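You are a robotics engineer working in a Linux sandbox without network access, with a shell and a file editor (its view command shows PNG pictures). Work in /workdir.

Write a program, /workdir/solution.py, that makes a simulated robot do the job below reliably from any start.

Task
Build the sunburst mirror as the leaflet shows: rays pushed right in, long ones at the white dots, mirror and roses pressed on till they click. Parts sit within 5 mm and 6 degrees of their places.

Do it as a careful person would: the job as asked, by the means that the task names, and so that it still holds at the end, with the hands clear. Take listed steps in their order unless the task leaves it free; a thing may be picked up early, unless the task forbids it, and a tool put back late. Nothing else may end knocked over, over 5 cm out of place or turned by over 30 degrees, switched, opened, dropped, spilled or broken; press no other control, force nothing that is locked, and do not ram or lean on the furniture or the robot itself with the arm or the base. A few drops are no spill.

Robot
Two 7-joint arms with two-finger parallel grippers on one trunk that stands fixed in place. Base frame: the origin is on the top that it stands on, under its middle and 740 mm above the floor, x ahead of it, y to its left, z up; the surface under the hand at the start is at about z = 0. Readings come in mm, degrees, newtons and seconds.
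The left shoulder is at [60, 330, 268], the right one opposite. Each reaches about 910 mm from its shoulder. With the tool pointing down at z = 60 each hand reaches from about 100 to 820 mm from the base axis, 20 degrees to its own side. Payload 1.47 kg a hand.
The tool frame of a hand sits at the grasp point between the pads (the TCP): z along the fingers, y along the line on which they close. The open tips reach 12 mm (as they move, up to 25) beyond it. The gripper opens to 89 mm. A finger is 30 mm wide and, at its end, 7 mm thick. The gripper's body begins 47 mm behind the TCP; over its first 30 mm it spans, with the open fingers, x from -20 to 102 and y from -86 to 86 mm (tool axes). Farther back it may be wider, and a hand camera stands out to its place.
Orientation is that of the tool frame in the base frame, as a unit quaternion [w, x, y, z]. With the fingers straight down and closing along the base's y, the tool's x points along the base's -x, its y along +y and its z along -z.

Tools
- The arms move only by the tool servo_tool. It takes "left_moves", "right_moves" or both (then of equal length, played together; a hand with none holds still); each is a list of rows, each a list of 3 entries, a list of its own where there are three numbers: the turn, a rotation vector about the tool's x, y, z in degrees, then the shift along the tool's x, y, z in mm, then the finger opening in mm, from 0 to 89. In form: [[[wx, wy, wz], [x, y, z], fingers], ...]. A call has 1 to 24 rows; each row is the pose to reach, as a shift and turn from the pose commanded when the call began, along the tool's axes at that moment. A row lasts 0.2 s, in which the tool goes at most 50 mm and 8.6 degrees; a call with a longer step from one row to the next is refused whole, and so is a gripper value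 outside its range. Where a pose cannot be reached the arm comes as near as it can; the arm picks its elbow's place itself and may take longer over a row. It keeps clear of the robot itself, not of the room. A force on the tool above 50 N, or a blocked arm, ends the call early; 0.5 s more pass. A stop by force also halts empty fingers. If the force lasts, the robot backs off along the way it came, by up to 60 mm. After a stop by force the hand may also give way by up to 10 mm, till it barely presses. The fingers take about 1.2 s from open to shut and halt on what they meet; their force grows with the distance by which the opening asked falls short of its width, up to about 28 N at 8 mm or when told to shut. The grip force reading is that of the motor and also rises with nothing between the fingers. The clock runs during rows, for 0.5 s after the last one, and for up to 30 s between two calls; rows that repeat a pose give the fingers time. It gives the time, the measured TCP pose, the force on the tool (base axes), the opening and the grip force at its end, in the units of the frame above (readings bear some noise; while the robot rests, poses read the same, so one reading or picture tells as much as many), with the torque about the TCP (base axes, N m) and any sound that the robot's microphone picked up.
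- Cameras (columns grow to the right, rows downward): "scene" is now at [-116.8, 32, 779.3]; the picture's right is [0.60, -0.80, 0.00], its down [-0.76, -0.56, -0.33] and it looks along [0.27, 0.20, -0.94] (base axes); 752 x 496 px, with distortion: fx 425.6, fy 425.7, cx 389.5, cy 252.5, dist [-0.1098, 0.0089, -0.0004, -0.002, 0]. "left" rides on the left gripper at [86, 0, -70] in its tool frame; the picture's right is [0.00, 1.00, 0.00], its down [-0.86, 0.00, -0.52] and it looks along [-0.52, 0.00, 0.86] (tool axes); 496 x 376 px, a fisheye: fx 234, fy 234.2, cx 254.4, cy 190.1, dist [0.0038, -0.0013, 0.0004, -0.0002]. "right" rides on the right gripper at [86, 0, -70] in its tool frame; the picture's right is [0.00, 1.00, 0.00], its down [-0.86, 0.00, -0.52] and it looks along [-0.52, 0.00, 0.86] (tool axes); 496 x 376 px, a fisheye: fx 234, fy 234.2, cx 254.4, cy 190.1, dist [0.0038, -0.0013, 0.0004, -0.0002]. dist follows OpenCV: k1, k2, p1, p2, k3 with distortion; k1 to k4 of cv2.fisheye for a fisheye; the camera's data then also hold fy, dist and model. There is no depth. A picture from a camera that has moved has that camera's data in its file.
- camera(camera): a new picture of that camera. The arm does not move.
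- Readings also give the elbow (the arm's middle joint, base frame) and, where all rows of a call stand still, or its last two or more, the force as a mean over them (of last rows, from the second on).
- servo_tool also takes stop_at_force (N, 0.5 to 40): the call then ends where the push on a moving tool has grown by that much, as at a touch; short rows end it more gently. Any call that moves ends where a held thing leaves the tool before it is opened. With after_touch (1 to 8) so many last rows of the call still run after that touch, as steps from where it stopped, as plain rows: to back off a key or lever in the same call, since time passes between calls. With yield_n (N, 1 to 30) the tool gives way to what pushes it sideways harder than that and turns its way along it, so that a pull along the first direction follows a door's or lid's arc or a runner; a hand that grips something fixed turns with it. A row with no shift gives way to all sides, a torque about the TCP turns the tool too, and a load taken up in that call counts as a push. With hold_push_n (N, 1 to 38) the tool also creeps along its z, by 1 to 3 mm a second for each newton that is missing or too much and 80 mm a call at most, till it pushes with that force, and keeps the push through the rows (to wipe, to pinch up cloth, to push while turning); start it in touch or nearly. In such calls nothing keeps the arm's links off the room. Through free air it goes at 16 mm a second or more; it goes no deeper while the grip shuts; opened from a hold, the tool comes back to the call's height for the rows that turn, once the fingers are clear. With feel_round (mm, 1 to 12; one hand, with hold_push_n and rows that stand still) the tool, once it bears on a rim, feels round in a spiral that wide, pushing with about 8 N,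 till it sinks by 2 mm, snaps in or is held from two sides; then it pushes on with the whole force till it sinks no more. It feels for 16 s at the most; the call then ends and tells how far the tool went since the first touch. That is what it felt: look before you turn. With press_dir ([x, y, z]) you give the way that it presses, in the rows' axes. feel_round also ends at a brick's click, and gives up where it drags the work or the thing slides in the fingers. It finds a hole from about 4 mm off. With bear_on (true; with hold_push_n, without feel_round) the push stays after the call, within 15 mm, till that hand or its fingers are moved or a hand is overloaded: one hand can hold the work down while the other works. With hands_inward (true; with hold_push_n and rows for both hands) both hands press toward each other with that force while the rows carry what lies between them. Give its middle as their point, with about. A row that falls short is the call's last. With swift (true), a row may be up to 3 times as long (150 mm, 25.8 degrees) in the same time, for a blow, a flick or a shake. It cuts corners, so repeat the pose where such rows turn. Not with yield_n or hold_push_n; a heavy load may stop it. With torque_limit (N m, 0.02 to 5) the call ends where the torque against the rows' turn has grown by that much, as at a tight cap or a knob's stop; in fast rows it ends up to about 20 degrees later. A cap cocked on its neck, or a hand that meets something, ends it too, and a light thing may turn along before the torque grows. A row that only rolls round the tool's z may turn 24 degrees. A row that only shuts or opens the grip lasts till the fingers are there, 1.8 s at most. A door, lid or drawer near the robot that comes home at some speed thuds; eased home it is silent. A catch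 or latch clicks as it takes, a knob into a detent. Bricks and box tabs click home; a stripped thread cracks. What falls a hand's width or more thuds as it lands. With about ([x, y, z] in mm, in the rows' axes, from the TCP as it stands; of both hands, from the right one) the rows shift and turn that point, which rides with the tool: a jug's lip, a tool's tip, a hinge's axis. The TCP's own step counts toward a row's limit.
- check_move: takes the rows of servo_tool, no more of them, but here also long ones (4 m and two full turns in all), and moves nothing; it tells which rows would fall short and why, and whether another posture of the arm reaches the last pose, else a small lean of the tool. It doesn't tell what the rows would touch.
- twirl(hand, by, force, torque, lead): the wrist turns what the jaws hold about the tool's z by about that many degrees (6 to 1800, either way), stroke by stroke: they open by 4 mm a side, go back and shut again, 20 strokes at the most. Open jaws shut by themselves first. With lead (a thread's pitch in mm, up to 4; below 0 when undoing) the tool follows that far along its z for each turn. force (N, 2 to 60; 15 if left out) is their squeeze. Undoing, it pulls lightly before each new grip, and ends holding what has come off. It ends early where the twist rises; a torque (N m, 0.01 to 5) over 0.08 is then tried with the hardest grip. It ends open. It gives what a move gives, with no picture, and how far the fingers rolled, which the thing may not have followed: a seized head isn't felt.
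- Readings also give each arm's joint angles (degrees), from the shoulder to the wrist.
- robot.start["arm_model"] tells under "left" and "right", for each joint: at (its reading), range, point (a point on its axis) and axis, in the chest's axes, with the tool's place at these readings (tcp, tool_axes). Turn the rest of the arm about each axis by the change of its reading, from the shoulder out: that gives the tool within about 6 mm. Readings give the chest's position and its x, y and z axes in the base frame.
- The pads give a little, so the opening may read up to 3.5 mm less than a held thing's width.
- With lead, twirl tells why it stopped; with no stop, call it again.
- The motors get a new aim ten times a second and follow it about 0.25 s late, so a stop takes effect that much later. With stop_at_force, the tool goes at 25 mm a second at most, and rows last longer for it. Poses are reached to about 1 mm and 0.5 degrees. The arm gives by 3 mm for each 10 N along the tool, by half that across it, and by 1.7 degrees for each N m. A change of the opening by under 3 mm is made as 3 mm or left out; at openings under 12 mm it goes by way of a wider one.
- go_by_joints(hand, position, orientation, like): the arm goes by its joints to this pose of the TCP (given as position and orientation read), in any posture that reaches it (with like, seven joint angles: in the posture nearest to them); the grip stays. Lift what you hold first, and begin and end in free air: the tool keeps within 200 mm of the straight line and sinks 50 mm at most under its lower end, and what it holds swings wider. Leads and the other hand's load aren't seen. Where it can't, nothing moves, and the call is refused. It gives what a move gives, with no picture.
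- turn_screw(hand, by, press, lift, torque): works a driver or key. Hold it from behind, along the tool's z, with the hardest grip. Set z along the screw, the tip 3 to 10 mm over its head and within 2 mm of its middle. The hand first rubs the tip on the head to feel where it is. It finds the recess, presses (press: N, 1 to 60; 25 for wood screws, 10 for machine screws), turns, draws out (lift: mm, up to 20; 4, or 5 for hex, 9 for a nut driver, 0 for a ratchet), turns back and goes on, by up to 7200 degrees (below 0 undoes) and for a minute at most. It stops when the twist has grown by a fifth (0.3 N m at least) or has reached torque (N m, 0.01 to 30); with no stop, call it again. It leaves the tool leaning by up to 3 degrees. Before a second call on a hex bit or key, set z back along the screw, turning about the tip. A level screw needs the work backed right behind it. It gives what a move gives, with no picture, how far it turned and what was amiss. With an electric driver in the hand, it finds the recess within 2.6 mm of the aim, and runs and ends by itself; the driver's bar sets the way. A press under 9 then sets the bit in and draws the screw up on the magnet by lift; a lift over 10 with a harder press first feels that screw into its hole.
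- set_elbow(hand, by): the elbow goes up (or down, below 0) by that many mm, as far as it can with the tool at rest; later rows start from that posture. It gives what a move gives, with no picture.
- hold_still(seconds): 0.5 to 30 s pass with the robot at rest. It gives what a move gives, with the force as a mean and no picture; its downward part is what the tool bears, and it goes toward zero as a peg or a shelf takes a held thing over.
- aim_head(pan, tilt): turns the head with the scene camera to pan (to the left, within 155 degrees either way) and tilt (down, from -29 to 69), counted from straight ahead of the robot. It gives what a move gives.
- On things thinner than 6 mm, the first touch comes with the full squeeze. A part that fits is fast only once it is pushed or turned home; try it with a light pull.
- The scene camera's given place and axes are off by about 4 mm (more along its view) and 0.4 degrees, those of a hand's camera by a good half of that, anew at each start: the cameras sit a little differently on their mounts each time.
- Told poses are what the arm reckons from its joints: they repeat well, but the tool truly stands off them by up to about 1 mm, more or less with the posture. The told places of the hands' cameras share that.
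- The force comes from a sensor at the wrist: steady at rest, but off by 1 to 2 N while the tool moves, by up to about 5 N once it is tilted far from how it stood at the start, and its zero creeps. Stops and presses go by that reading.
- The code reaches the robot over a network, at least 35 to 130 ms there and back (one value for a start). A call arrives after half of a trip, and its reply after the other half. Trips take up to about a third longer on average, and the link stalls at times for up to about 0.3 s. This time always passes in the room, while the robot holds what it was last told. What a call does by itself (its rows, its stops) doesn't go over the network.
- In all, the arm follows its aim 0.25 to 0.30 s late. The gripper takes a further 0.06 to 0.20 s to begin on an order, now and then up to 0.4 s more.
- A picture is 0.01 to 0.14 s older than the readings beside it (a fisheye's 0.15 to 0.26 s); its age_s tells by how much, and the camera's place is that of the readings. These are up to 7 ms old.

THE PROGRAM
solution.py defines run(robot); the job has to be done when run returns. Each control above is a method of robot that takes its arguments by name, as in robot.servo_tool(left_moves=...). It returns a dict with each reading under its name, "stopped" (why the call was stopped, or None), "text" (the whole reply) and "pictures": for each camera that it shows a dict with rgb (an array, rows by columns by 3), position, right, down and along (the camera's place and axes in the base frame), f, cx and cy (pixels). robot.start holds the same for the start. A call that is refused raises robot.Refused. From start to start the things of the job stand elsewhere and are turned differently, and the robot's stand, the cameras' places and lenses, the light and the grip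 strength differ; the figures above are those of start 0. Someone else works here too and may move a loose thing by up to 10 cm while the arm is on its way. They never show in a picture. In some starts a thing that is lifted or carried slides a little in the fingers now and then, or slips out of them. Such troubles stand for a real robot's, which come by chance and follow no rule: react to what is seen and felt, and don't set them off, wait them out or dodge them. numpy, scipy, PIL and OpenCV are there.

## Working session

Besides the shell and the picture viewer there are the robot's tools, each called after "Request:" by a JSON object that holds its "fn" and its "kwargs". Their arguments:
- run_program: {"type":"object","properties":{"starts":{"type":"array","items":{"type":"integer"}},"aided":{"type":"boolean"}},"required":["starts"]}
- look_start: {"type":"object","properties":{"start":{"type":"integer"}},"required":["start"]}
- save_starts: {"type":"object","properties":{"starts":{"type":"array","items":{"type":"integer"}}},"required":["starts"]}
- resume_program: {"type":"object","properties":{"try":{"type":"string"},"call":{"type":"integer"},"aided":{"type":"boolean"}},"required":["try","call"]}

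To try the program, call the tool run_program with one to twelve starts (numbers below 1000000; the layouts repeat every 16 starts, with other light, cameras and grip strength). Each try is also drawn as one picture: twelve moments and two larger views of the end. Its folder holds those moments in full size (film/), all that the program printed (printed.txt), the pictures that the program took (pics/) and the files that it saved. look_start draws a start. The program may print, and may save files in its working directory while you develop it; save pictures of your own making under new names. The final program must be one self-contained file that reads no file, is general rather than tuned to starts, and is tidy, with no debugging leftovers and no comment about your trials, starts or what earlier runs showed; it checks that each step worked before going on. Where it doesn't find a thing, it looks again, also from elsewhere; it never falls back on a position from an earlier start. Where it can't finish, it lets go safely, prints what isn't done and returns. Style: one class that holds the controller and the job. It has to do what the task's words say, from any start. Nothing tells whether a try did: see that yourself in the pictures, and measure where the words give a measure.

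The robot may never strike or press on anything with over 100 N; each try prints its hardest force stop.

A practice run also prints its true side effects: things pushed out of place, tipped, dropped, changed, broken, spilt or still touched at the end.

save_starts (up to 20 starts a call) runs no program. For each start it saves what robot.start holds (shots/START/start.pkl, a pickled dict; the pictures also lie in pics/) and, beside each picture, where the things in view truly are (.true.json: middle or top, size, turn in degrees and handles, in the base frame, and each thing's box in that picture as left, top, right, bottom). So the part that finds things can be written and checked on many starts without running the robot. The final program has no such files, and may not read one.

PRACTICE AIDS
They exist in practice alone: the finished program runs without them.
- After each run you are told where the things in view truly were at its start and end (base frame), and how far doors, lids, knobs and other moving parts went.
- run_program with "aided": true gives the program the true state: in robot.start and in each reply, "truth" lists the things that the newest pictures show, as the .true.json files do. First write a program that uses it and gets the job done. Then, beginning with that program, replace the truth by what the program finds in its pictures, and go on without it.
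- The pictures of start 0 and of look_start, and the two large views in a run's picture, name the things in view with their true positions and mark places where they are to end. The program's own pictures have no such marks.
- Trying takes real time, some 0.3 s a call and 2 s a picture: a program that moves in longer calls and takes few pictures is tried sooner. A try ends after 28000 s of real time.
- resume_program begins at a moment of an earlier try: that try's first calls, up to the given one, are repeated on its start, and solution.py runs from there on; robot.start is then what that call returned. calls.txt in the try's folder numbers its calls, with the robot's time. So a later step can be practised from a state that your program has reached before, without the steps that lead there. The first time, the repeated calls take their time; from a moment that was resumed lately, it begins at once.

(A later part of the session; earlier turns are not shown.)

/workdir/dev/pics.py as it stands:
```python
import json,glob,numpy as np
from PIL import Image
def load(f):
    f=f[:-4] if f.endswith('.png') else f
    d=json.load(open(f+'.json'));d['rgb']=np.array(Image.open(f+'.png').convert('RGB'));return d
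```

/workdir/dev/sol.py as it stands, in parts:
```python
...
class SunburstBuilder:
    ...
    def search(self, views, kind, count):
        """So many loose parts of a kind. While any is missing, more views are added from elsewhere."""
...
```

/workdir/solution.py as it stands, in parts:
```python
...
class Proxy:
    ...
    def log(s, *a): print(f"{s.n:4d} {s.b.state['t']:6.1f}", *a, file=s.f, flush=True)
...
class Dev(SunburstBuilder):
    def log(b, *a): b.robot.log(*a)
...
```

Request:
{"fn": "run_program", "kwargs": {"starts": [8,24,20,22,29,28,31,26,16,14,27,21], "aided": true}}

```text
start 8: the program ran to its end; ended at 1726 s after 954 calls; force stops 0; side effects: none; picture: runs/027_start8/film.png
truly, at the start (base frame, mm): sunburst hub middle [340.0, 194.0, 16.0], turned 175.0 degrees; long rosebud ray middle [361.0, -4.0, 18.0], turned -102.0 degrees; long rosebud ray middle [322.0, 4.0, 18.0], turned -102.0 degrees; long rosebud ray middle [283.0, 13.0, 18.0], turned -102.0 degrees; long rosebud ray middle [244.0, 21.0, 18.0], turned -102.0 degrees; long rosebud ray middle [205.0, 30.0, 18.0], turned -102.0 degrees; long rosebud ray middle [166.0, 38.0, 18.0], turned -102.0 degrees; short pearl ray middle [322.0, 614.0, 18.0], turned 87.0 degrees; short pearl ray middle [283.0, 616.0, 18.0], turned 87.0 degrees; short pearl ray middle [243.0, 618.0, 18.0], turned 87.0 degrees; short pearl ray middle [203.0, 620.0, 18.0], turned 87.0 degrees; short pearl ray middle [163.0, 622.0, 18.0], turned 87.0 degrees; short pearl ray middle [123.0, 624.0, 18.0], turned 87.0 degrees; round gilt mirror middle [161.0, 370.0, 6.0], turned 67.0 degrees; pink paper rose middle [94.0, 169.0, 15.0], turned -28.0 degrees; pink paper rose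 middle [92.0, 99.0, 15.0], turned 106.0 degrees
truly, at the end (base frame, mm): sunburst hub middle [44.0, 722.0, 16.0], turned -71.0 degrees; long rosebud ray middle [-37.0, 627.0, 11.0], turned -130.0 degrees; long rosebud ray middle [-79.0, 746.0, 11.0], turned 169.0 degrees; long rosebud ray middle [128.0, 816.0, 11.0], turned 47.0 degrees; long rosebud ray middle [4.0, 843.0, 11.0], turned 107.0 degrees; long rosebud ray middle [86.0, 602.0, 11.0], turned -71.0 degrees; long rosebud ray middle [168.0, 698.0, 11.0], turned -11.0 degrees; short pearl ray middle [63.0, 817.0, 10.0], turned 78.0 degrees; short pearl ray middle [-30.0, 786.0, 11.0], turned 139.0 degrees; short pearl ray middle [-48.0, 689.0, 10.0], turned -160.0 degrees; short pearl ray middle [26.0, 626.0, 10.0], turned -100.0 degrees; short pearl ray middle [117.0, 658.0, 10.0], turned -41.0 degrees; short pearl ray middle [136.0, 754.0, 11.0], turned 19.0 degrees; round gilt mirror middle [44.0, 722.0, 28.0], turned 86.0 degrees; pink paper rose middle [-4.0, 732.0, 37.0], turned 21.0 degrees; pink paper rose middle [76.0, 759.0, 37.0], turned 34.0 degrees
The sunburst mirror is built.
calls 954 real 2807 cpu 235

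start 24: the program ran to its end; ended at 1922 s after 1084 calls; force stops 0; side effects: none; picture: runs/027_start24/film.png
truly, at the start (base frame, mm): sunburst hub middle [340.0, 194.0, 16.0], turned 175.0 degrees; long rosebud ray middle [361.0, -4.0, 18.0], turned -102.0 degrees; long rosebud ray middle [322.0, 4.0, 18.0], turned -102.0 degrees; long rosebud ray middle [283.0, 13.0, 18.0], turned -102.0 degrees; long rosebud ray middle [244.0, 21.0, 18.0], turned -102.0 degrees; long rosebud ray middle [205.0, 30.0, 18.0], turned -102.0 degrees; long rosebud ray middle [166.0, 38.0, 18.0], turned -102.0 degrees; short pearl ray middle [322.0, 614.0, 18.0], turned 87.0 degrees; short pearl ray middle [283.0, 616.0, 18.0], turned 87.0 degrees; short pearl ray middle [243.0, 618.0, 18.0], turned 87.0 degrees; short pearl ray middle [203.0, 620.0, 18.0], turned 87.0 degrees; short pearl ray middle [163.0, 622.0, 18.0], turned 87.0 degrees; short pearl ray middle [123.0, 624.0, 18.0], turned 87.0 degrees; round gilt mirror middle [161.0, 370.0, 6.0], turned 67.0 degrees; pink paper rose middle [94.0, 169.0, 15.0], turned -28.0 degrees; pink paper rose middle [92.0, 99.0, 15.0], turned 106.0 degrees
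truly, at the end (base frame, mm): sunburst hub middle [38.0, 727.0, 16.0], turned -70.0 degrees; long rosebud ray middle [-42.0, 630.0, 11.0], turned -129.0 degrees; long rosebud ray middle [120.0, 821.0, 11.0], turned 48.0 degrees; long rosebud ray middle [-85.0, 747.0, 11.0], turned 171.0 degrees; long rosebud ray middle [-5.0, 844.0, 11.0], turned 110.0 degrees; long rosebud ray middle [81.0, 609.0, 11.0], turned -70.0 degrees; long rosebud ray middle [161.0, 706.0, 11.0], turned -10.0 degrees; short pearl ray middle [56.0, 823.0, 10.0], turned 78.0 degrees; short pearl ray middle [-36.0, 790.0, 11.0], turned 140.0 degrees; short pearl ray middle [-55.0, 694.0, 10.0], turned -161.0 degrees; short pearl ray middle [22.0, 629.0, 10.0], turned -99.0 degrees; short pearl ray middle [112.0, 665.0, 10.0], turned -41.0 degrees; short pearl ray middle [130.0, 761.0, 11.0], turned 20.0 degrees; round gilt mirror middle [38.0, 727.0, 28.0], turned 58.0 degrees; pink paper rose middle [-10.0, 736.0, 37.0], turned -7.0 degrees; pink paper rose middle [70.0, 765.0, 37.0], turned 36.0 degrees
The sunburst mirror is built.
calls 1084 real 3157 cpu 266

start 20: the program ran to its end; ended at 1287 s after 658 calls; force stops 0; side effects: none; picture: runs/027_start20/film.png
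truly, at the start (base frame, mm): sunburst hub middle [221.0, 135.0, 16.0], turned -96.0 degrees; long rosebud ray middle [331.0, -55.0, 18.0], turned -82.0 degrees; long rosebud ray middle [291.0, -61.0, 18.0], turned -82.0 degrees; long rosebud ray middle [252.0, -67.0, 18.0], turned -82.0 degrees; long rosebud ray middle [212.0, -73.0, 18.0], turned -82.0 degrees; long rosebud ray middle [172.0, -79.0, 18.0], turned -82.0 degrees; long rosebud ray middle [133.0, -85.0, 18.0], turned -82.0 degrees; short pearl ray middle [315.0, 648.0, 18.0], turned 82.0 degrees; short pearl ray middle [276.0, 653.0, 18.0], turned 82.0 degrees; short pearl ray middle [236.0, 659.0, 18.0], turned 82.0 degrees; short pearl ray middle [196.0, 665.0, 18.0], turned 82.0 degrees; short pearl ray middle [157.0, 670.0, 18.0], turned 82.0 degrees; short pearl ray middle [117.0, 676.0, 18.0], turned 82.0 degrees; round gilt mirror middle [42.0, 455.0, 6.0], turned -167.0 degrees; pink paper rose middle [-18.0, 171.0, 15.0], turned -172.0 degrees; pink paper rose middle [36.0, 83.0, 15.0], turned 166.0 degrees
truly, at the end (base frame, mm): sunburst hub middle [17.0, 773.0, 16.0], turned 112.0 degrees; long rosebud ray middle [-107.0, 791.0, 11.0], turned 172.0 degrees; long rosebud ray middle [95.0, 871.0, 11.0], turned 52.0 degrees; long rosebud ray middle [-30.0, 889.0, 11.0], turned 112.0 degrees; long rosebud ray middle [-62.0, 674.0, 11.0], turned -129.0 degrees; long rosebud ray middle [63.0, 655.0, 11.0], turned -69.0 degrees; long rosebud ray middle [142.0, 754.0, 11.0], turned -9.0 degrees; short pearl ray middle [3.0, 676.0, 10.0], turned -98.0 degrees; short pearl ray middle [-74.0, 736.0, 11.0], turned -158.0 degrees; short pearl ray middle [94.0, 712.0, 11.0], turned -39.0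 degrees; short pearl ray middle [108.0, 808.0, 10.0], turned 21.0 degrees; short pearl ray middle [-60.0, 833.0, 10.0], turned 142.0 degrees; short pearl ray middle [32.0, 870.0, 10.0], turned 81.0 degrees; round gilt mirror middle [17.0, 773.0, 28.0], turned -177.0 degrees; pink paper rose middle [-13.0, 734.0, 37.0], turned 60.0 degrees; pink paper rose middle [65.0, 766.0, 37.0], turned 36.0 degrees
The sunburst mirror is built.
calls 658 real 2383 cpu 241

start 22: the program ran to its end; ended at 1700 s after 949 calls; force stops 0; side effects: none; picture: runs/027_start22/film.png
truly, at the start (base frame, mm): sunburst hub middle [208.0, 239.0, 16.0], turned -115.0 degrees; long rosebud ray middle [337.0, 1.0, 18.0], turned -75.0 degrees; long rosebud ray middle [299.0, -9.0, 18.0], turned -75.0 degrees; long rosebud ray middle [260.0, -20.0, 18.0], turned -75.0 degrees; long rosebud ray middle [221.0, -30.0, 18.0], turned -75.0 degrees; long rosebud ray middle [183.0, -41.0, 18.0], turned -75.0 degrees; long rosebud ray middle [144.0, -51.0, 18.0], turned -75.0 degrees; short pearl ray middle [284.0, 607.0, 18.0], turned 83.0 degrees; short pearl ray middle [244.0, 613.0, 18.0], turned 83.0 degrees; short pearl ray middle [204.0, 618.0, 18.0], turned 83.0 degrees; short pearl ray middle [165.0, 623.0, 18.0], turned 83.0 degrees; short pearl ray middle [125.0, 628.0, 18.0], turned 83.0 degrees; short pearl ray middle [85.0, 633.0, 18.0], turned 83.0 degrees; round gilt mirror middle [42.0, 444.0, 6.0], turned -87.0 degrees; pink paper rose middle [-37.0, 205.0, 15.0], turned -13.0 degrees; pink paper rose middle [28.0, 100.0, 15.0], turned 173.0 degrees
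truly, at the end (base frame, mm): sunburst hub middle [53.0, 777.0, 16.0], turned 27.0 degrees; long rosebud ray middle [-60.0, 723.0, 11.0], turned -155.0 degrees; long rosebud ray middle [165.0, 834.0, 11.0], turned 27.0 degrees; long rosebud ray middle [-51.0, 847.0, 11.0], turned 145.0 degrees; long rosebud ray middle [61.0, 904.0, 11.0], turned 86.0 degrees; long rosebud ray middle [45.0, 652.0, 11.0], turned -94.0 degrees; long rosebud ray middle [158.0, 710.0, 11.0], turned -31.0 degrees; short pearl ray middle [-44.0, 783.0, 10.0], turned 176.0 degrees; short pearl ray middle [8.0, 864.0, 11.0], turned 117.0 degrees; short pearl ray middle [-1.0, 694.0, 11.0], turned -123.0 degrees; short pearl ray middle [98.0, 691.0, 10.0], turned -61.0 degrees; short pearl ray middle [105.0, 858.0, 10.0], turned 57.0 degrees; short pearl ray middle [151.0, 773.0, 10.0], turned -1.0 degrees; round gilt mirror middle [53.0, 777.0, 28.0], turned -150.0 degrees; pink paper rose middle [50.0, 728.0, 37.0], turned 73.0 degrees; pink paper rose middle [96.0, 799.0, 37.0], turned -100.0 degrees
The sunburst mirror is built.
calls 949 real 2918 cpu 266

start 29: the program ran to its end; ended at 1364 s after 713 calls; force stops 0; side effects: none; picture: runs/027_start29/film.png
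truly, at the start (base frame, mm): sunburst hub middle [295.0, 155.0, 16.0], turned 66.0 degrees; long rosebud ray middle [341.0, -93.0, 18.0], turned -88.0 degrees; long rosebud ray middle [301.0, -95.0, 18.0], turned -88.0 degrees; long rosebud ray middle [261.0, -96.0, 18.0], turned -88.0 degrees; long rosebud ray middle [221.0, -98.0, 18.0], turned -88.0 degrees; long rosebud ray middle [181.0, -99.0, 18.0], turned -88.0 degrees; long rosebud ray middle [141.0, -100.0, 18.0], turned -88.0 degrees; short pearl ray middle [326.0, 669.0, 18.0], turned 115.0 degrees; short pearl ray middle [289.0, 652.0, 18.0], turned 115.0 degrees; short pearl ray middle [253.0, 636.0, 18.0], turned 115.0 degrees; short pearl ray middle [217.0, 619.0, 18.0], turned 115.0 degrees; short pearl ray middle [180.0, 602.0, 18.0], turned 115.0 degrees; short pearl ray middle [144.0, 586.0, 18.0], turned 115.0 degrees; round gilt mirror middle [79.0, 470.0, 6.0], turned -155.0 degrees; pink paper rose middle [78.0, 166.0, 15.0], turned -12.0 degrees; pink paper rose middle [6.0, 205.0, 15.0], turned 88.0 degrees
truly, at the end (base frame, mm): sunburst hub middle [59.0, 720.0, 16.0], turned -124.0 degrees; long rosebud ray middle [-14.0, 617.0, 11.0], turned -126.0 degrees; long rosebud ray middle [129.0, 824.0, 11.0], turned 56.0 degrees; long rosebud ray middle [4.0, 834.0, 11.0], turned 116.0 degrees; long rosebud ray middle [-68.0, 729.0, 11.0], turned 176.0 degrees; long rosebud ray middle [112.0, 607.0, 11.0], turned -65.0 degrees; long rosebud ray middle [183.0, 711.0, 11.0], turned -4.0 degrees; short pearl ray middle [-31.0, 678.0, 10.0], turned -156.0 degrees; short pearl ray middle [66.0, 817.0, 11.0], turned 86.0 degrees; short pearl ray middle [51.0, 623.0, 10.0], turned -95.0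 degrees; short pearl ray middle [139.0, 666.0, 11.0], turned -34.0 degrees; short pearl ray middle [-23.0, 776.0, 10.0], turned 145.0 degrees; short pearl ray middle [146.0, 764.0, 10.0], turned 28.0 degrees; round gilt mirror middle [59.0, 720.0, 28.0], turned 141.0 degrees; pink paper rose middle [31.0, 680.0, 37.0], turned 103.0 degrees; pink paper rose middle [108.0, 717.0, 37.0], turned 174.0 degrees
Looking again: the fingers missed a part (short).
The sunburst mirror is built.
calls 713 real 2476 cpu 274

start 28: the program ran to its end; ended at 1720 s after 910 calls; force stops 0; side effects: none; picture: runs/027_start28/film.png
truly, at the start (base frame, mm): sunburst hub middle [159.0, -71.0, 16.0], turned -108.0 degrees; long rosebud ray middle [53.0, 160.0, 18.0], turned 99.0 degrees; long rosebud ray middle [93.0, 165.0, 18.0], turned 99.0 degrees; long rosebud ray middle [132.0, 171.0, 18.0], turned 99.0 degrees; long rosebud ray middle [172.0, 177.0, 18.0], turned 99.0 degrees; long rosebud ray middle [211.0, 183.0, 18.0], turned 99.0 degrees; long rosebud ray middle [251.0, 189.0, 18.0], turned 99.0 degrees; short pearl ray middle [96.0, -530.0, 18.0], turned -94.0 degrees; short pearl ray middle [136.0, -532.0, 18.0], turned -94.0 degrees; short pearl ray middle [176.0, -535.0, 18.0], turned -94.0 degrees; short pearl ray middle [216.0, -538.0, 18.0], turned -94.0 degrees; short pearl ray middle [256.0, -540.0, 18.0], turned -94.0 degrees; short pearl ray middle [296.0, -543.0, 18.0], turned -94.0 degrees; round gilt mirror middle [230.0, -375.0, 6.0], turned 101.0 degrees; pink paper rose middle [280.0, -6.0, 15.0], turned -23.0 degrees; pink paper rose middle [363.0, 87.0, 15.0], turned -148.0 degrees
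truly, at the end (base frame, mm): sunburst hub middle [383.0, 281.0, 16.0], turned -44.0 degrees; long rosebud ray middle [476.0, 195.0, 11.0], turned -43.0 degrees; long rosebud ray middle [265.0, 244.0, 11.0], turned -162.0 degrees; long rosebud ray middle [355.0, 159.0, 11.0], turned -102.0 degrees; long rosebud ray middle [413.0, 403.0, 11.0], turned 77.0 degrees; long rosebud ray middle [505.0, 317.0, 11.0], turned 17.0 degrees; long rosebud ray middle [292.0, 366.0, 11.0], turned 138.0 degrees; short pearl ray middle [478.0, 258.0, 10.0], turned -14.0 degrees; short pearl ray middle [412.0, 188.0, 10.0], turned -72.0 degrees; short pearl ray middle [317.0, 210.0, 10.0], turned -132.0 degrees; short pearl ray middle [289.0, 304.0, 11.0], turned 166.0 degrees; short pearl ray middle [356.0, 374.0, 10.0], turned 107.0 degrees; short pearl ray middle [450.0, 352.0, 11.0], turned 47.0 degrees; round gilt mirror middle [383.0, 281.0, 28.0], turned -123.0 degrees; pink paper rose middle [395.0, 329.0, 37.0], turned 54.0 degrees; pink paper rose middle [336.0, 267.0, 37.0], turned 109.0 degrees
The sunburst mirror is built.
calls 910 real 2870 cpu 276

start 31: the program ran to its end; ended at 858 s after 481 calls; force stops 0; side effects: none; picture: runs/027_start31/film.png
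truly, at the start (base frame, mm): sunburst hub middle [76.0, -140.0, 16.0], turned 93.0 degrees; long rosebud ray middle [89.0, 69.0, 18.0], turned 96.0 degrees; long rosebud ray middle [129.0, 73.0, 18.0], turned 96.0 degrees; long rosebud ray middle [169.0, 78.0, 18.0], turned 96.0 degrees; long rosebud ray middle [208.0, 82.0, 18.0], turned 96.0 degrees; long rosebud ray middle [248.0, 87.0, 18.0], turned 96.0 degrees; long rosebud ray middle [288.0, 91.0, 18.0], turned 96.0 degrees; short pearl ray middle [-14.0, -605.0, 18.0], turned -91.0 degrees; short pearl ray middle [26.0, -606.0, 18.0], turned -91.0 degrees; short pearl ray middle [66.0, -606.0, 18.0], turned -91.0 degrees; short pearl ray middle [106.0, -607.0, 18.0], turned -91.0 degrees; short pearl ray middle [146.0, -608.0, 18.0], turned -91.0 degrees; short pearl ray middle [186.0, -609.0, 18.0], turned -91.0 degrees; round gilt mirror middle [256.0, -513.0, 6.0], turned 67.0 degrees; pink paper rose middle [212.0, -225.0, 15.0], turned 46.0 degrees; pink paper rose middle [337.0, -95.0, 15.0], turned -71.0 degrees
truly, at the end (base frame, mm): sunburst hub middle [310.0, -558.0, 36.0], turned -93.0 degrees; long rosebud ray middle [89.0, 69.0, 18.0], turned 96.0 degrees; long rosebud ray middle [129.0, 73.0, 18.0], turned 96.0 degrees; long rosebud ray middle [169.0, 78.0, 18.0], turned 96.0 degrees; long rosebud ray middle [208.0, 82.0, 18.0], turned 96.0 degrees; long rosebud ray middle [248.0, 87.0, 18.0], turned 96.0 degrees; long rosebud ray middle [288.0, 91.0, 18.0], turned 96.0 degrees; short pearl ray middle [-14.0, -602.0, 18.0], turned -92.0 degrees; short pearl ray middle [26.0, -603.0, 18.0], turned -92.0 degrees; short pearl ray middle [66.0, -605.0, 18.0], turned -92.0 degrees;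 short pearl ray middle [106.0, -606.0, 18.0], turned -92.0 degrees; short pearl ray middle [146.0, -608.0, 18.0], turned -92.0 degrees; short pearl ray middle [36.0, -852.0, 6.0], turned 144.0 degrees; round gilt mirror middle [260.0, -514.0, 6.0], turned 65.0 degrees; pink paper rose middle [337.0, -95.0, 15.0], turned -71.0 degrees; short lattice stick middle [88.0, 764.0, 17.0], turned 0.0 degrees
Looking again: a part (hub) slipped out of the fingers.
Looking again: a part (hub) slipped out of the fingers.
Looking again: a part (hub) slipped out of the fingers.
Looking again: the fingers met something on their way down.
Looking again: the fingers met something on their way down.
Looking again: the fingers met something on their way down.
Looking again: the hub is not where it was.
Looking again: the hub is not where it was.
Not fitted: long at 0 degrees, long at 60 degrees, long at 120 degrees, long at 180 degrees, long at 240 degrees, long at 300 degrees, short at 30 degrees, short at 90 degrees, short at 150 degrees, short at 210 degrees, short at 270 degrees, short at 330 degrees, mirror at 0 degrees, rose at 0 degrees, rose at 120 degrees, rose at 240 degrees.
calls 481 real 1434 cpu 170

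start 26: the program ran to its end; ended at 1591 s after 903 calls; force stops 0; side effects: none; picture: runs/027_start26/film.png
truly, at the start (base frame, mm): sunburst hub middle [74.0, -149.0, 16.0], turned -158.0 degrees; long rosebud ray middle [75.0, 103.0, 18.0], turned 96.0 degrees; long rosebud ray middle [114.0, 107.0, 18.0], turned 96.0 degrees; long rosebud ray middle [154.0, 112.0, 18.0], turned 96.0 degrees; long rosebud ray middle [194.0, 116.0, 18.0], turned 96.0 degrees; long rosebud ray middle [234.0, 121.0, 18.0], turned 96.0 degrees; long rosebud ray middle [273.0, 125.0, 18.0], turned 96.0 degrees; short pearl ray middle [9.0, -553.0, 18.0], turned -108.0 degrees; short pearl ray middle [47.0, -565.0, 18.0], turned -108.0 degrees; short pearl ray middle [86.0, -577.0, 18.0], turned -108.0 degrees; short pearl ray middle [124.0, -589.0, 18.0], turned -108.0 degrees; short pearl ray middle [162.0, -602.0, 18.0], turned -108.0 degrees; short pearl ray middle [200.0, -614.0, 18.0], turned -108.0 degrees; round gilt mirror middle [355.0, -389.0, 6.0], turned 78.0 degrees; pink paper rose middle [221.0, -137.0, 15.0], turned 120.0 degrees; pink paper rose middle [282.0, -16.0, 15.0], turned -81.0 degrees
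truly, at the end (base frame, mm): sunburst hub middle [397.0, -525.0, 16.0], turned 165.0 degrees; long rosebud ray middle [517.0, -559.0, 11.0], turned -16.0 degrees; long rosebud ray middle [426.0, -647.0, 11.0], turned -78.0 degrees; long rosebud ray middle [306.0, -613.0, 11.0], turned -136.0 degrees; long rosebud ray middle [364.0, -403.0, 11.0], turned 105.0 degrees; long rosebud ray middle [484.0, -436.0, 11.0], turned 46.0 degrees; long rosebud ray middle [275.0, -491.0, 11.0], turned 164.0 degrees; short pearl ray middle [491.0, -501.0, 11.0], turned 14.0 degrees; short pearl ray middle [464.0, -595.0, 10.0], turned -47.0 degrees; short pearl ray middle [371.0, -619.0, 11.0], turned -106.0 degrees; short pearl ray middle [302.0, -550.0, 10.0], turned -166.0 degrees; short pearl ray middle [329.0, -456.0, 10.0], turned 135.0 degrees; short pearl ray middle [422.0, -429.0, 10.0], turned 77.0 degrees; round gilt mirror middle [397.0, -525.0, 28.0], turned 48.0 degrees; pink paper rose middle [350.0, -512.0, 37.0], turned -76.0 degrees; pink paper rose middle [432.0, -491.0, 37.0], turned -95.0 degrees
Looking again: a part (hub) slipped out of the fingers.
The sunburst mirror is built.
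calls 903 real 2427 cpu 141

start 16: the program ran to its end; ended at 1311 s after 732 calls; force stops 0; side effects: none; picture: runs/027_start16/film.png
truly, at the start (base frame, mm): sunburst hub middle [214.0, 144.0, 16.0], turned 109.0 degrees; long rosebud ray middle [-37.0, 500.0, 18.0], turned 83.0 degrees; long rosebud ray middle [3.0, 495.0, 18.0], turned 83.0 degrees; long rosebud ray middle [42.0, 490.0, 18.0], turned 83.0 degrees; long rosebud ray middle [82.0, 485.0, 18.0], turned 83.0 degrees; long rosebud ray middle [122.0, 479.0, 18.0], turned 83.0 degrees; long rosebud ray middle [161.0, 474.0, 18.0], turned 83.0 degrees; short pearl ray middle [-26.0, -134.0, 18.0], turned -94.0 degrees; short pearl ray middle [14.0, -137.0, 18.0], turned -94.0 degrees; short pearl ray middle [54.0, -140.0, 18.0], turned -94.0 degrees; short pearl ray middle [94.0, -142.0, 18.0], turned -94.0 degrees; short pearl ray middle [134.0, -145.0, 18.0], turned -94.0 degrees; short pearl ray middle [173.0, -148.0, 18.0], turned -94.0 degrees; round gilt mirror middle [326.0, 4.0, 6.0], turned -79.0 degrees; pink paper rose middle [174.0, 307.0, 15.0], turned 54.0 degrees; pink paper rose middle [252.0, 427.0, 15.0], turned -115.0 degrees
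truly, at the end (base frame, mm): sunburst hub middle [334.0, 679.0, 16.0], turned -57.0 degrees; long rosebud ray middle [459.0, 684.0, 11.0], turned 2.0 degrees; long rosebud ray middle [393.0, 790.0, 11.0], turned 61.0 degrees; long rosebud ray middle [277.0, 566.0, 11.0], turned -117.0 degrees; long rosebud ray middle [402.0, 573.0, 11.0], turned -58.0 degrees; long rosebud ray middle [268.0, 785.0, 11.0], turned 121.0 degrees; long rosebud ray middle [208.0, 673.0, 11.0], turned -177.0 degrees; short pearl ray middle [421.0, 634.0, 10.0], turned -28.0 degrees; short pearl ray middle [339.0, 581.0, 10.0], turned -88.0 degrees; short pearl ray middle [252.0, 625.0, 10.0], turned -146.0 degrees; short pearl ray middle [248.0, 723.0, 11.0], turned 153.0 degrees; short pearl ray middle [416.0, 732.0, 11.0], turned 33.0 degrees; short pearl ray middle [330.0, 776.0, 10.0], turned 92.0 degrees; round gilt mirror middle [334.0, 679.0, 28.0], turned 107.0 degrees; pink paper rose middle [361.0, 638.0, 37.0], turned -35.0 degrees; pink paper rose middle [285.0, 676.0, 37.0], turned -81.0 degrees
Looking again: the fingers missed a part (mirror).
The sunburst mirror is built.
calls 732 real 1989 cpu 113

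start 14: the program ran to its end; ended at 1180 s after 647 calls; force stops 0; side effects: none; picture: runs/027_start14/film.png
truly, at the start (base frame, mm): sunburst hub middle [275.0, 287.0, 16.0], turned 20.0 degrees; long rosebud ray middle [365.0, -26.0, 18.0], turned -101.0 degrees; long rosebud ray middle [326.0, -18.0, 18.0], turned -101.0 degrees; long rosebud ray middle [287.0, -11.0, 18.0], turned -101.0 degrees; long rosebud ray middle [248.0, -3.0, 18.0], turned -101.0 degrees; long rosebud ray middle [208.0, 5.0, 18.0], turned -101.0 degrees; long rosebud ray middle [169.0, 13.0, 18.0], turned -101.0 degrees; short pearl ray middle [345.0, 536.0, 18.0], turned 101.0 degrees; short pearl ray middle [306.0, 529.0, 18.0], turned 101.0 degrees; short pearl ray middle [267.0, 521.0, 18.0], turned 101.0 degrees; short pearl ray middle [228.0, 513.0, 18.0], turned 101.0 degrees; short pearl ray middle [188.0, 506.0, 18.0], turned 101.0 degrees; short pearl ray middle [149.0, 498.0, 18.0], turned 101.0 degrees; round gilt mirror middle [67.0, 429.0, 6.0], turned -28.0 degrees; pink paper rose middle [13.0, 198.0, 15.0], turned 53.0 degrees; pink paper rose middle [6.0, 110.0, 15.0], turned 104.0 degrees
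truly, at the end (base frame, mm): sunburst hub middle [123.0, 728.0, 16.0], turned 138.0 degrees; long rosebud ray middle [97.0, 606.0, 11.0], turned -102.0 degrees; long rosebud ray middle [242.0, 767.0, 11.0], turned 19.0 degrees; long rosebud ray middle [149.0, 852.0, 11.0], turned 79.0 degrees; long rosebud ray middle [30.0, 813.0, 11.0], turned 138.0 degrees; long rosebud ray middle [3.0, 689.0, 11.0], turned -161.0 degrees; long rosebud ray middle [216.0, 644.0, 11.0], turned -42.0 degrees; short pearl ray middle [26.0, 748.0, 10.0], turned 170.0 degrees; short pearl ray middle [188.0, 801.0, 10.0], turned 49.0 degrees; short pearl ray middle [57.0, 655.0, 11.0], turned -132.0 degrees; short pearl ray middle [153.0, 635.0, 10.0], turned -72.0 degrees; short pearl ray middle [93.0, 820.0, 10.0], turned 108.0 degrees; short pearl ray middle [219.0, 707.0, 11.0], turned -13.0 degrees; round gilt mirror middle [123.0, 728.0, 28.0], turned -40.0 degrees; pink paper rose middle [113.0, 680.0, 37.0], turned -178.0 degrees; pink paper rose middle [87.0, 761.0, 37.0], turned -88.0 degrees
The sunburst mirror is built.
calls 647 real 1835 cpu 98

start 27: the program ran to its end; ended at 1506 s after 797 calls; force stops 0; side effects: none; picture: runs/027_start27/film.png
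truly, at the start (base frame, mm): sunburst hub middle [242.0, -332.0, 16.0], turned -101.0 degrees; long rosebud ray middle [297.0, -566.0, 18.0], turned -54.0 degrees; long rosebud ray middle [265.0, -590.0, 18.0], turned -54.0 degrees; long rosebud ray middle [233.0, -614.0, 18.0], turned -54.0 degrees; long rosebud ray middle [200.0, -638.0, 18.0], turned -54.0 degrees; long rosebud ray middle [168.0, -661.0, 18.0], turned -54.0 degrees; long rosebud ray middle [136.0, -685.0, 18.0], turned -54.0 degrees; short pearl ray middle [247.0, -97.0, 18.0], turned 94.0 degrees; short pearl ray middle [207.0, -100.0, 18.0], turned 94.0 degrees; short pearl ray middle [168.0, -102.0, 18.0], turned 94.0 degrees; short pearl ray middle [128.0, -105.0, 18.0], turned 94.0 degrees; short pearl ray middle [88.0, -108.0, 18.0], turned 94.0 degrees; short pearl ray middle [48.0, -111.0, 18.0], turned 94.0 degrees; round gilt mirror middle [-29.0, -187.0, 6.0], turned 75.0 degrees; pink paper rose middle [81.0, -449.0, 15.0], turned 114.0 degrees; pink paper rose middle [45.0, -572.0, 15.0], turned 2.0 degrees
truly, at the end (base frame, mm): sunburst hub middle [-64.0, -805.0, 16.0], turned 121.0 degrees; long rosebud ray middle [0.0, -912.0, 11.0], turned -59.0 degrees; long rosebud ray middle [61.0, -801.0, 11.0], turned 2.0 degrees; long rosebud ray middle [-2.0, -695.0, 11.0], turned 61.0 degrees; long rosebud ray middle [-127.0, -697.0, 11.0], turned 120.0 degrees; long rosebud ray middle [-190.0, -806.0, 11.0], turned -180.0 degrees; long rosebud ray middle [-125.0, -914.0, 11.0], turned -119.0 degrees; short pearl ray middle [-65.0, -708.0, 10.0], turned 90.0 degrees; short pearl ray middle [-149.0, -756.0, 10.0], turned 149.0 degrees; short pearl ray middle [-148.0, -855.0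, 11.0], turned -149.0 degrees; short pearl ray middle [20.0, -753.0, 10.0], turned 33.0 degrees; short pearl ray middle [-63.0, -902.0, 10.0], turned -89.0 degrees; short pearl ray middle [21.0, -852.0, 11.0], turned -29.0 degrees; round gilt mirror middle [-64.0, -805.0, 28.0], turned -44.0 degrees; pink paper rose middle [-88.0, -848.0, 37.0], turned -37.0 degrees; pink paper rose middle [-15.0, -804.0, 37.0], turned 24.0 degrees
Looking again: the right arm did not get there.
The sunburst mirror is built.
calls 797 real 2264 cpu 126

start 21: the program ran to its end; ended at 1433 s after 806 calls; force stops 0; side effects: none; picture: runs/027_start21/film.png
truly, at the start (base frame, mm): sunburst hub middle [229.0, -132.0, 16.0], turned 159.0 degrees; long rosebud ray middle [9.0, 152.0, 18.0], turned 98.0 degrees; long rosebud ray middle [49.0, 158.0, 18.0], turned 98.0 degrees; long rosebud ray middle [89.0, 163.0, 18.0], turned 98.0 degrees; long rosebud ray middle [128.0, 169.0, 18.0], turned 98.0 degrees; long rosebud ray middle [168.0, 174.0, 18.0], turned 98.0 degrees; long rosebud ray middle [207.0, 180.0, 18.0], turned 98.0 degrees; short pearl ray middle [-38.0, -476.0, 18.0], turned -80.0 degrees; short pearl ray middle [2.0, -469.0, 18.0], turned -80.0 degrees; short pearl ray middle [41.0, -462.0, 18.0], turned -80.0 degrees; short pearl ray middle [80.0, -456.0, 18.0], turned -80.0 degrees; short pearl ray middle [120.0, -449.0, 18.0], turned -80.0 degrees; short pearl ray middle [159.0, -442.0, 18.0], turned -80.0 degrees; round gilt mirror middle [281.0, -265.0, 6.0], turned -6.0 degrees; pink paper rose middle [243.0, 39.0, 15.0], turned 114.0 degrees; pink paper rose middle [357.0, 130.0, 15.0], turned 125.0 degrees
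truly, at the end (base frame, mm): sunburst hub middle [209.0, -684.0, 16.0], turned 17.0 degrees; long rosebud ray middle [299.0, -771.0, 11.0], turned -45.0 degrees; long rosebud ray middle [178.0, -806.0, 11.0], turned -106.0 degrees; long rosebud ray middle [90.0, -720.0, 11.0], turned -164.0 degrees; long rosebud ray middle [118.0, -597.0, 11.0], turned 136.0 degrees; long rosebud ray middle [239.0, -562.0, 11.0], turned 77.0 degrees; long rosebud ray middle [329.0, -649.0, 11.0], turned 16.0 degrees; short pearl ray middle [181.0, -591.0, 11.0], turned 107.0 degrees; short pearl ray middle [114.0, -660.0, 10.0], turned 165.0 degrees; short pearl ray middle [277.0, -612.0, 10.0], turned 47.0 degrees; short pearl ray middle [304.0, -706.0, 10.0], turned -12.0 degrees; short pearl ray middle [237.0, -778.0, 10.0], turned -75.0 degrees; short pearl ray middle [143.0, -754.0, 11.0], turned -134.0 degrees; round gilt mirror middle [209.0, -684.0, 28.0], turned -139.0 degrees; pink paper rose middle [174.0, -650.0, 37.0], turned -117.0 degrees; pink paper rose middle [256.0, -670.0, 37.0], turned 141.0 degrees
Looking again: a part (hub) slipped out of the fingers.
Looking again: a part (rose) slipped out of the fingers.
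The sunburst mirror is built.
calls 806 real 2226 cpu 131
```

```bash
cd /workdir; grep -v "feel\|racks\|  hub " runs/027_start31/log.txt | sed 's/array//g; s/np.float64//g; s/  */ /g' | cut -c1-170 | head -70; cat > /tmp/fin.py <<'EOF'
import sys;sys.path.insert(0,'/workdir/dev')
from st import *
for d in sorted(glob.glob('/workdir/runs/'+sys.argv[1]+'_*')):
    L=open(d+'/log.txt',errors='ignore').read()
    print(d[-11:],{k:L.count(k) for k in ('PUSH','SETHUB','PRESS','TROUBLE','REFUSED',' lay ','SQUARE','judge','thud','!! posture')},re.findall(r'TROUBLE (.{20,40})',L)[:3])
EOF
dev/py /tmp/fin.py 027 | sed "s/'//g"
```

```text
 0 0.0 explore
 31 54.9 scene [ 274. -294. 0.] [358. 702.] [ 384. -376. 0.] 0 [(([ 490.6, -881.8, 0. ]), 37.0)] ['long', 'short'] llllllssssssmrrr
 32 54.9 !! posture [-90. -5. 0. 95. 0. 90. 0.] [-79.7, -5.1, -9.4, 95.1, -0.8, 89.8, 0.8]
 33 59.3 !! posture [-40.2 -1.1 -3.7 109.3 -0. 71.8 -41.3] [-60.8, -1.0, 16.5, 109.2, 0.5, 71.9, -41.9]
 47 84.5 calib left [-0.47, 0.86, 4.25, -0.23, -0.02, 0.05]
 67 121.3 calib right [-0.6, 0.9, -0.84, -0.15, -0.07, 0.24]
 76 143.8 site [ 300. -776. 0.] 49.0 347 19 []
 76 143.8 take short right [ 185. -609.6 18. ] [0, 0, 0, 0] 16
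 79 163.8 part short [ 186.2 -609.5 18. ] moved 1.5 mf-1.6 err [ 0.2 -0.5] -1.8 z18.0 tilt0
 84 170.3 inhand short [0.4 0.2 0.4] tilt 0 w 8.1 25.6
 84 172.0 lay short right [ 36. -852. 6.2] 6
 91 184.8 SETHUB [ 300. -776.] 49.0
 91 184.8 take hub right [ 75.5 -139.8 0. ] [180, 0, 0, 0] 65
 105 210.0 inhand hub [ 0.3 -0.7 -0.1] tilt 0 w 9.9 25.8
 105 211.8 lay hub right [ 300. -776. 0.] 36
 108 215.4 !! go_by_joints stopped (right hand): the held thing left the tool; the commanded pose is now the measured one []
 108 215.4 !! posture [ -22.2 48.3 -67.5 94.5 -132.9 -70.3 -10.4] [75.0, 44.2, -106.1, 141.5, -135.8, -65.9, 1.5]
 108 215.4 inhand hub [-2.5 1. 93.1] tilt 0 w 0.0 21.1
 108 216.9 TROUBLE a part (hub) slipped out of the fingers
 108 216.9 explore
 138 253.4 scene [ 274. -294. 0.] [358. 702.] [ 384. -376. 0.] 0 [(([ 490.6, -881.8, 0. ]), 37.0)] ['long', 'short'] llllllssssssmrrr
 138 253.4 SETHUB [ 300. -776.] 49.0
 138 253.4 take hub right [ 299.3 -356.9 0. ] [0, 0, 0, 0] 39
 146 286.7 !! servo_tool stopped in row 5 (right hand): the held thing left the tool; the commanded pose is now the measured one []
 146 286.7 inhand hub [ 0.5 1. 74.6] tilt 0 w 0.0 21.7
 146 288.4 TROUBLE a part (hub) slipped out of the fingers
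 146 288.4 explore
 174 320.8 scene [ 274. -294. 0.] [358. 702.] [ 384. -376. 0.] 0 [(([ 490.6, -881.8, 0. ]), 37.0)] ['long', 'short'] llllllssssssmrrr
 174 320.8 SETHUB [ 300. -776.] 49.0
 174 320.8 take hub right [ 300.8 -357.2 0. ] [330, 0, 0, 0] 39
 182 353.5 inhand hub [ 0.4 -0.2 0. ] tilt 0 w 9.9 26.0
 182 355.3 lay hub right [ 300. -776. 0.] 6
 183 355.3 !! go_by_joints stopped (right hand): the held thing left the tool; the commanded pose is now the measured one ['heard: thud']
 183 355.3 !! posture [-28.4 -13.7 -20.6 141.9 -6.3 54.4 23.4] [-11.6, -25.3, -28.9, 146.1, -16.0, 60.0, 20.5]
 183 355.3 inhand hub [ 7.6 -7.3 111.3] tilt 19 w 0.0 21.3
 183 357.6 TROUBLE a part (hub) slipped out of the fingers
 183 357.6 explore
 237 433.1 scene [ 274. -294. 0.] [358. 702.] [ 384. -376. 0.] 0 [(([ 490.6, -881.8, 0. ]), 37.0)] ['long', 'short'] llllllssssssmrrr
 237 433.1 SETHUB [ 300. -776.] 49.0
 237 433.1 take hub right [ 296. -561. 0.] [270, 0, 0, 0] 19
 240 454.7 take hub right [ 300.5 -553.3 0. ] [270, 0, 0, 0] 19
 244 458.8 !! servo_tool stopped in row 3 (right hand): the force on the tool changed by as much as was asked; the commanded pose now l []
 244 460.1 TROUBLE the fingers met something on their way down
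 246 462.7 explore
 300 538.4 scene [ 274. -294. 0.] [358. 702.] [ 384. -376. 0.] 0 [(([ 490.6, -881.8, 0. ]), 37.0)] ['long', 'short'] llllllssssssmrrr
 300 538.4 SETHUB [ 300. -776.] 49.0
 300 538.4 take hub right [ 302. -559. 0.] [300, 0, 0, 0] 23
 303 561.7 take hub right [ 298.4 -555.6 0. ] [300, 0, 0, 0] 20
 307 565.6 !! servo_tool stopped in row 3 (right hand): the force on the tool changed by as much as was asked; the commanded pose now l []
 307 567.0 TROUBLE the fingers met something on their way down
 309 569.6 explore
 335 597.2 scene [ 274. -294. 0.] [358. 702.] [ 384. -376. 0.] 0 [(([ 490.6, -881.8, 0. ]), 37.0)] ['long', 'short'] llllllssssssmrrr
 335 597.2 SETHUB [ 300. -776.] 49.0
 335 597.2 take hub right [ 310. -552. 0.] [240, 0, 0, 0] 31
 340 621.4 !! servo_tool stopped in row 4 (right hand): the force on the tool changed by as much as was asked; the commanded pose now l []
 340 622.8 TROUBLE the fingers met something on their way down
 342 625.4 explore
 396 698.1 scene [ 274. -294. 0.] [358. 702.] [ 384. -376. 0.] 0 [(([ 490.6, -881.8, 0. ]), 37.0)] ['long', 'short'] llllllssssssmrrr
 396 698.1 SETHUB [ 300. -776.] 49.0
 396 698.1 take hub right [ 312. -548. 0.] [0, 0, 0, 0] 33
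 399 721.6 TROUBLE the hub is not where it was
 399 721.6 explore
 421 743.5 scene [ 274. -294. 0.] [358. 702.] [ 384. -376. 0.] 0 [(([ 490.6, -881.8, 0. ]), 37.0)] ['long', 'short'] llllllssssssmrrr
 421 743.5 SETHUB [ 300. -776.] 49.0
 421 743.5 take hub right [ 312. -552.5 0. ] [210, 0, 0, 0] 33
 424 762.3 TROUBLE the hub is not where it was
 424 762.3 explore
 476 834.8 scene [ 274. -294. 0.] [358. 702.] [ 384. -376. 0.] 0 [(([ 490.6, -881.8, 0. ]), 37.0)] ['long', 'short'] llllllssssssmrrr
 476 834.8 SETHUB [ 300. -776.] 49.0
 476 834.8 take hub right [ 309.2 -555. 0. ] [30, 0, 0, 0] 31
027_start14 {PUSH: 2, SETHUB: 1, PRESS: 0, TROUBLE: 0, REFUSED: 1,  lay : 5, SQUARE: 0, judge: 6, thud: 0, !! posture: 5} []
027_start16 {PUSH: 5, SETHUB: 1, PRESS: 0, TROUBLE: 1, REFUSED: 5,  lay : 2, SQUARE: 0, judge: 10, thud: 0, !! posture: 3} [the fingers missed a part (mirror)]
027_start20 {PUSH: 1, SETHUB: 1, PRESS: 0, TROUBLE: 0, REFUSED: 1,  lay : 4, SQUARE: 0, judge: 3, thud: 0, !! posture: 9} []
027_start21 {PUSH: 3, SETHUB: 2, PRESS: 0, TROUBLE: 2, REFUSED: 0,  lay : 6, SQUARE: 0, judge: 11, thud: 0, !! posture: 2} [a part (hub) slipped out of the fingers, a part (rose) slipped out of the fingers]
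027_start22 {PUSH: 12, SETHUB: 2, PRESS: 0, TROUBLE: 0, REFUSED: 1,  lay : 4, SQUARE: 3, judge: 20, thud: 0, !! posture: 9} []
027_start24 {PUSH: 18, SETHUB: 4, PRESS: 0, TROUBLE: 0, REFUSED: 0,  lay : 4, SQUARE: 1, judge: 53, thud: 0, !! posture: 5} []
027_start26 {PUSH: 9, SETHUB: 2, PRESS: 0, TROUBLE: 1, REFUSED: 2,  lay : 5, SQUARE: 2, judge: 24, thud: 0, !! posture: 3} [a part (hub) slipped out of the fingers]
027_start27 {PUSH: 7, SETHUB: 1, PRESS: 0, TROUBLE: 1, REFUSED: 0,  lay : 5, SQUARE: 0, judge: 20, thud: 0, !! posture: 11} [the right arm did not get there]
027_start28 {PUSH: 5, SETHUB: 1, PRESS: 0, TROUBLE: 0, REFUSED: 3,  lay : 9, SQUARE: 0, judge: 14, thud: 0, !! posture: 1} []
027_start29 {PUSH: 2, SETHUB: 1, PRESS: 0, TROUBLE: 1, REFUSED: 1,  lay : 4, SQUARE: 0, judge: 5, thud: 0, !! posture: 5} [the fingers missed a part (short)]
027_start31 {PUSH: 0, SETHUB: 9, PRESS: 0, TROUBLE: 9, REFUSED: 0,  lay : 3, SQUARE: 0, judge: 0, thud: 1, !! posture: 4} [a part (hub) slipped out of the fingers, a part (hub) slipped out of the fingers, a part (hub) slipped out of the fingers]
/027_start8 {PUSH: 11, SETHUB: 4, PRESS: 0, TROUBLE: 0, REFUSED: 0,  lay : 3, SQUARE: 4, judge: 41, thud: 0, !! posture: 2} []
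```

```bash
cd /workdir; cat > /tmp/sl.py <<'EOF'
import sys;sys.path.insert(0,'/workdir/dev')
from st import *
S=collections.defaultdict(list)
for d in sorted(glob.glob('/workdir/runs/0[12]*_*')):
    try: L=open(d+'/log.txt',errors='ignore').read().splitlines()
    except Exception: continue
    s=int(d.split('start')[1]);seq=[];kind=None;F=0;last=None
    for l in L:
        m=re.search(r'take (\w+) ',l)
        if m: kind=m[1];fresh=True
        m=re.search(r'inhand (\w+) \[(.*?)\] tilt (\d+) w ([\d.]+) ([\d.]+)',l)
        if m and kind:
            if fresh: seq.append({'hub':'H','mirror':'m'}.get(kind,'.'));fresh=False;F=max(F,float(m[5]));t0=float(l[4:11])
            elif float(m[4])>3: seq[-1]=seq[-1].replace('.',kind[0])+'~'
        if 'held thing left' in l and kind:
            if fresh: seq.append({'hub':'H','mirror':'m'}.get(kind,'.'));fresh=False;t0=float(l[4:11])+2
            seq[-1]=seq[-1].replace('.',kind[0])+f'X({float(l[4:11])-t0:.0f})'
    if seq: S[s].append(f"F{F:.0f} "+re.sub(r'\.+',lambda m:f' {len(m[0])} ',''.join(seq)))
for s in sorted(S): print(s,' | '.join(S[s]))
EOF
dev/py /tmp/sl.py | cut -c1-250
```

```text
0 F28 H 9 | F28 Hl~ 7 l~ 1 s~H 2 s~
1 F28 Hl~l~l~l~l~ 5 H 1 s~ 2 m 6 
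2 F28 H 1 Hl~ 1 | F28 H~ 2 
3 F28 Hl~l~~~l~ 1 l~l~~ | F28 Hl~ 1 H 1 l~l~H~ 1 s~ 1 s~ 3 Hs~mm~
5 F28 Hl~Hl~ 3 l~ 6 Hs~ 4 s~
7 F28 1 H 4 l~ 2 s~s~ 1 s~s~s~HX(-2)Hs~~mm 2 
8 F28 1 H 4 H 1 l~H 1 H 5 mmr~ 2 
9 F28 1 H 3 l~~ 12 
10 F28 mHl~ 1 Hl~ 1 Hl~~HHl~H | F29 HHl~ 3 l~ 2 l~~ 7 H 16 
11 F28 1 HH 1 | F27 l~ | F28 4 | F29 HHl~l~l~ 3 s~s~s~s~ | F28 1 HX(-2)H 2 | F29 1 H 2 l~H~l~l~l~l~l~ 2 HX(-2) 1 H 2 l~H | F28 r~Hl~H 4 l~l~ 2 l~l~~l~~l~
13 F26 Hl~l~ 7 | F26 Hl~Hl~Hl~Hl~HHHHHl~HH 1 H 1 H
14 F29 1 s~ 1 Hl~ 1 l~l~ 1 l~s~s~ 2 s~s~mm~r~ 1 r~
16 F27 H 4 l~ 4 s~ 1 s~m 2 | F27 H 11 s~ 1 s~m 3 r~~r~~r~~r~~r~ | F28 H 10 s~s~m 3 r~
17 F29 2 H 3 l~ 1 lX(4)l~s~s~s~s~s~ 2 mr~ 3 
18 F28 l~HX(7) 3 l~~l~~ 2 s~ 5 s~s~ 2 | F29 1 H 7 s~ 1 s~ 3 s~s~s~ 1 mm 3 
19 F27 1 H 2 l~l~ 2 s~ 5 mr~ 1 | F27 1 H 5 l~ 9 s~mm 2 
20 F28 1 HX(5)H 2 | F29 s~ 1 H 1 l~ 1 l~ 1 H 1 | F28 2 H 4 l~ 1 s~ 1 s~s~s~ 1 m~ 2 r~~
21 F28 HX(-2)Hl~~ 1 l~ 2 l~ 1 s~s~s~ 3 s~m~r~r~ 1 | F28 s~HX(6) 3 H 3 s~ 2 s~ 4 mr~rX(2)r~r~r~
22 F28 1 Hl~Hl~l~l~~l~~l~~~H 1 HlX(6) | F29 1 HX(4)H~X(6)Hl~H 1 l~l~~l~l~~Hs~H | F28 1 s~H 1 l~l~~ 3 s~s~ 2 Hs~s~m~m 2 r~~
23 F28 2 H 3 l~ 2 s~ 1 s~s~s~s~ 1 m 4 
24 F28 1 Hl~ 1 l~l~Hl~l~ 1 l~H 1 H 5 mmr~r~ 1 
25 F28 s~ 2 H | F29 1 H 2 l~~l~~l~ 2 s~ 1 s~s~s~~ 1 s~~s~~~ 1 s~ 1 m~ 1 r~ 1 
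26 F29 l~H 2 l~ 8 | F28 1 mH~H 3 | F28 1 mHX(2)H 2 l~ 10 m 1 r~ 1 
27 F28 1 Hl~l~l~l~l~ 1 s~ 3 s~ 1 s~m 5 
28 F28 3 Hl~l~ 4 l~ 2 H 10 | F29 3 Hl~ 5 H 8 s~ 2 mmr~ 2 | F28 3 H 8 s~ 7 mmr~r~
29 F28 3 H | F29 2 r~HX(3) 1 H 1 l~l~l~~~ 2 l~Hl~ 1 s~ 2 s~ 1 m~ 2 | F28 s~ 1 H 1 l~l~l~ 3 s~s~~ 3 m 3 
30 F28 2 rX(2) | F28 2 H 1 l~l~ 7 s~ 1 mm 3 
31 F26 s~HHl~l~l~l~l~ 1 l~ 4 s~ 2 m~ 3 | F26 1 HX(5)HX(-2)HX(2)
```

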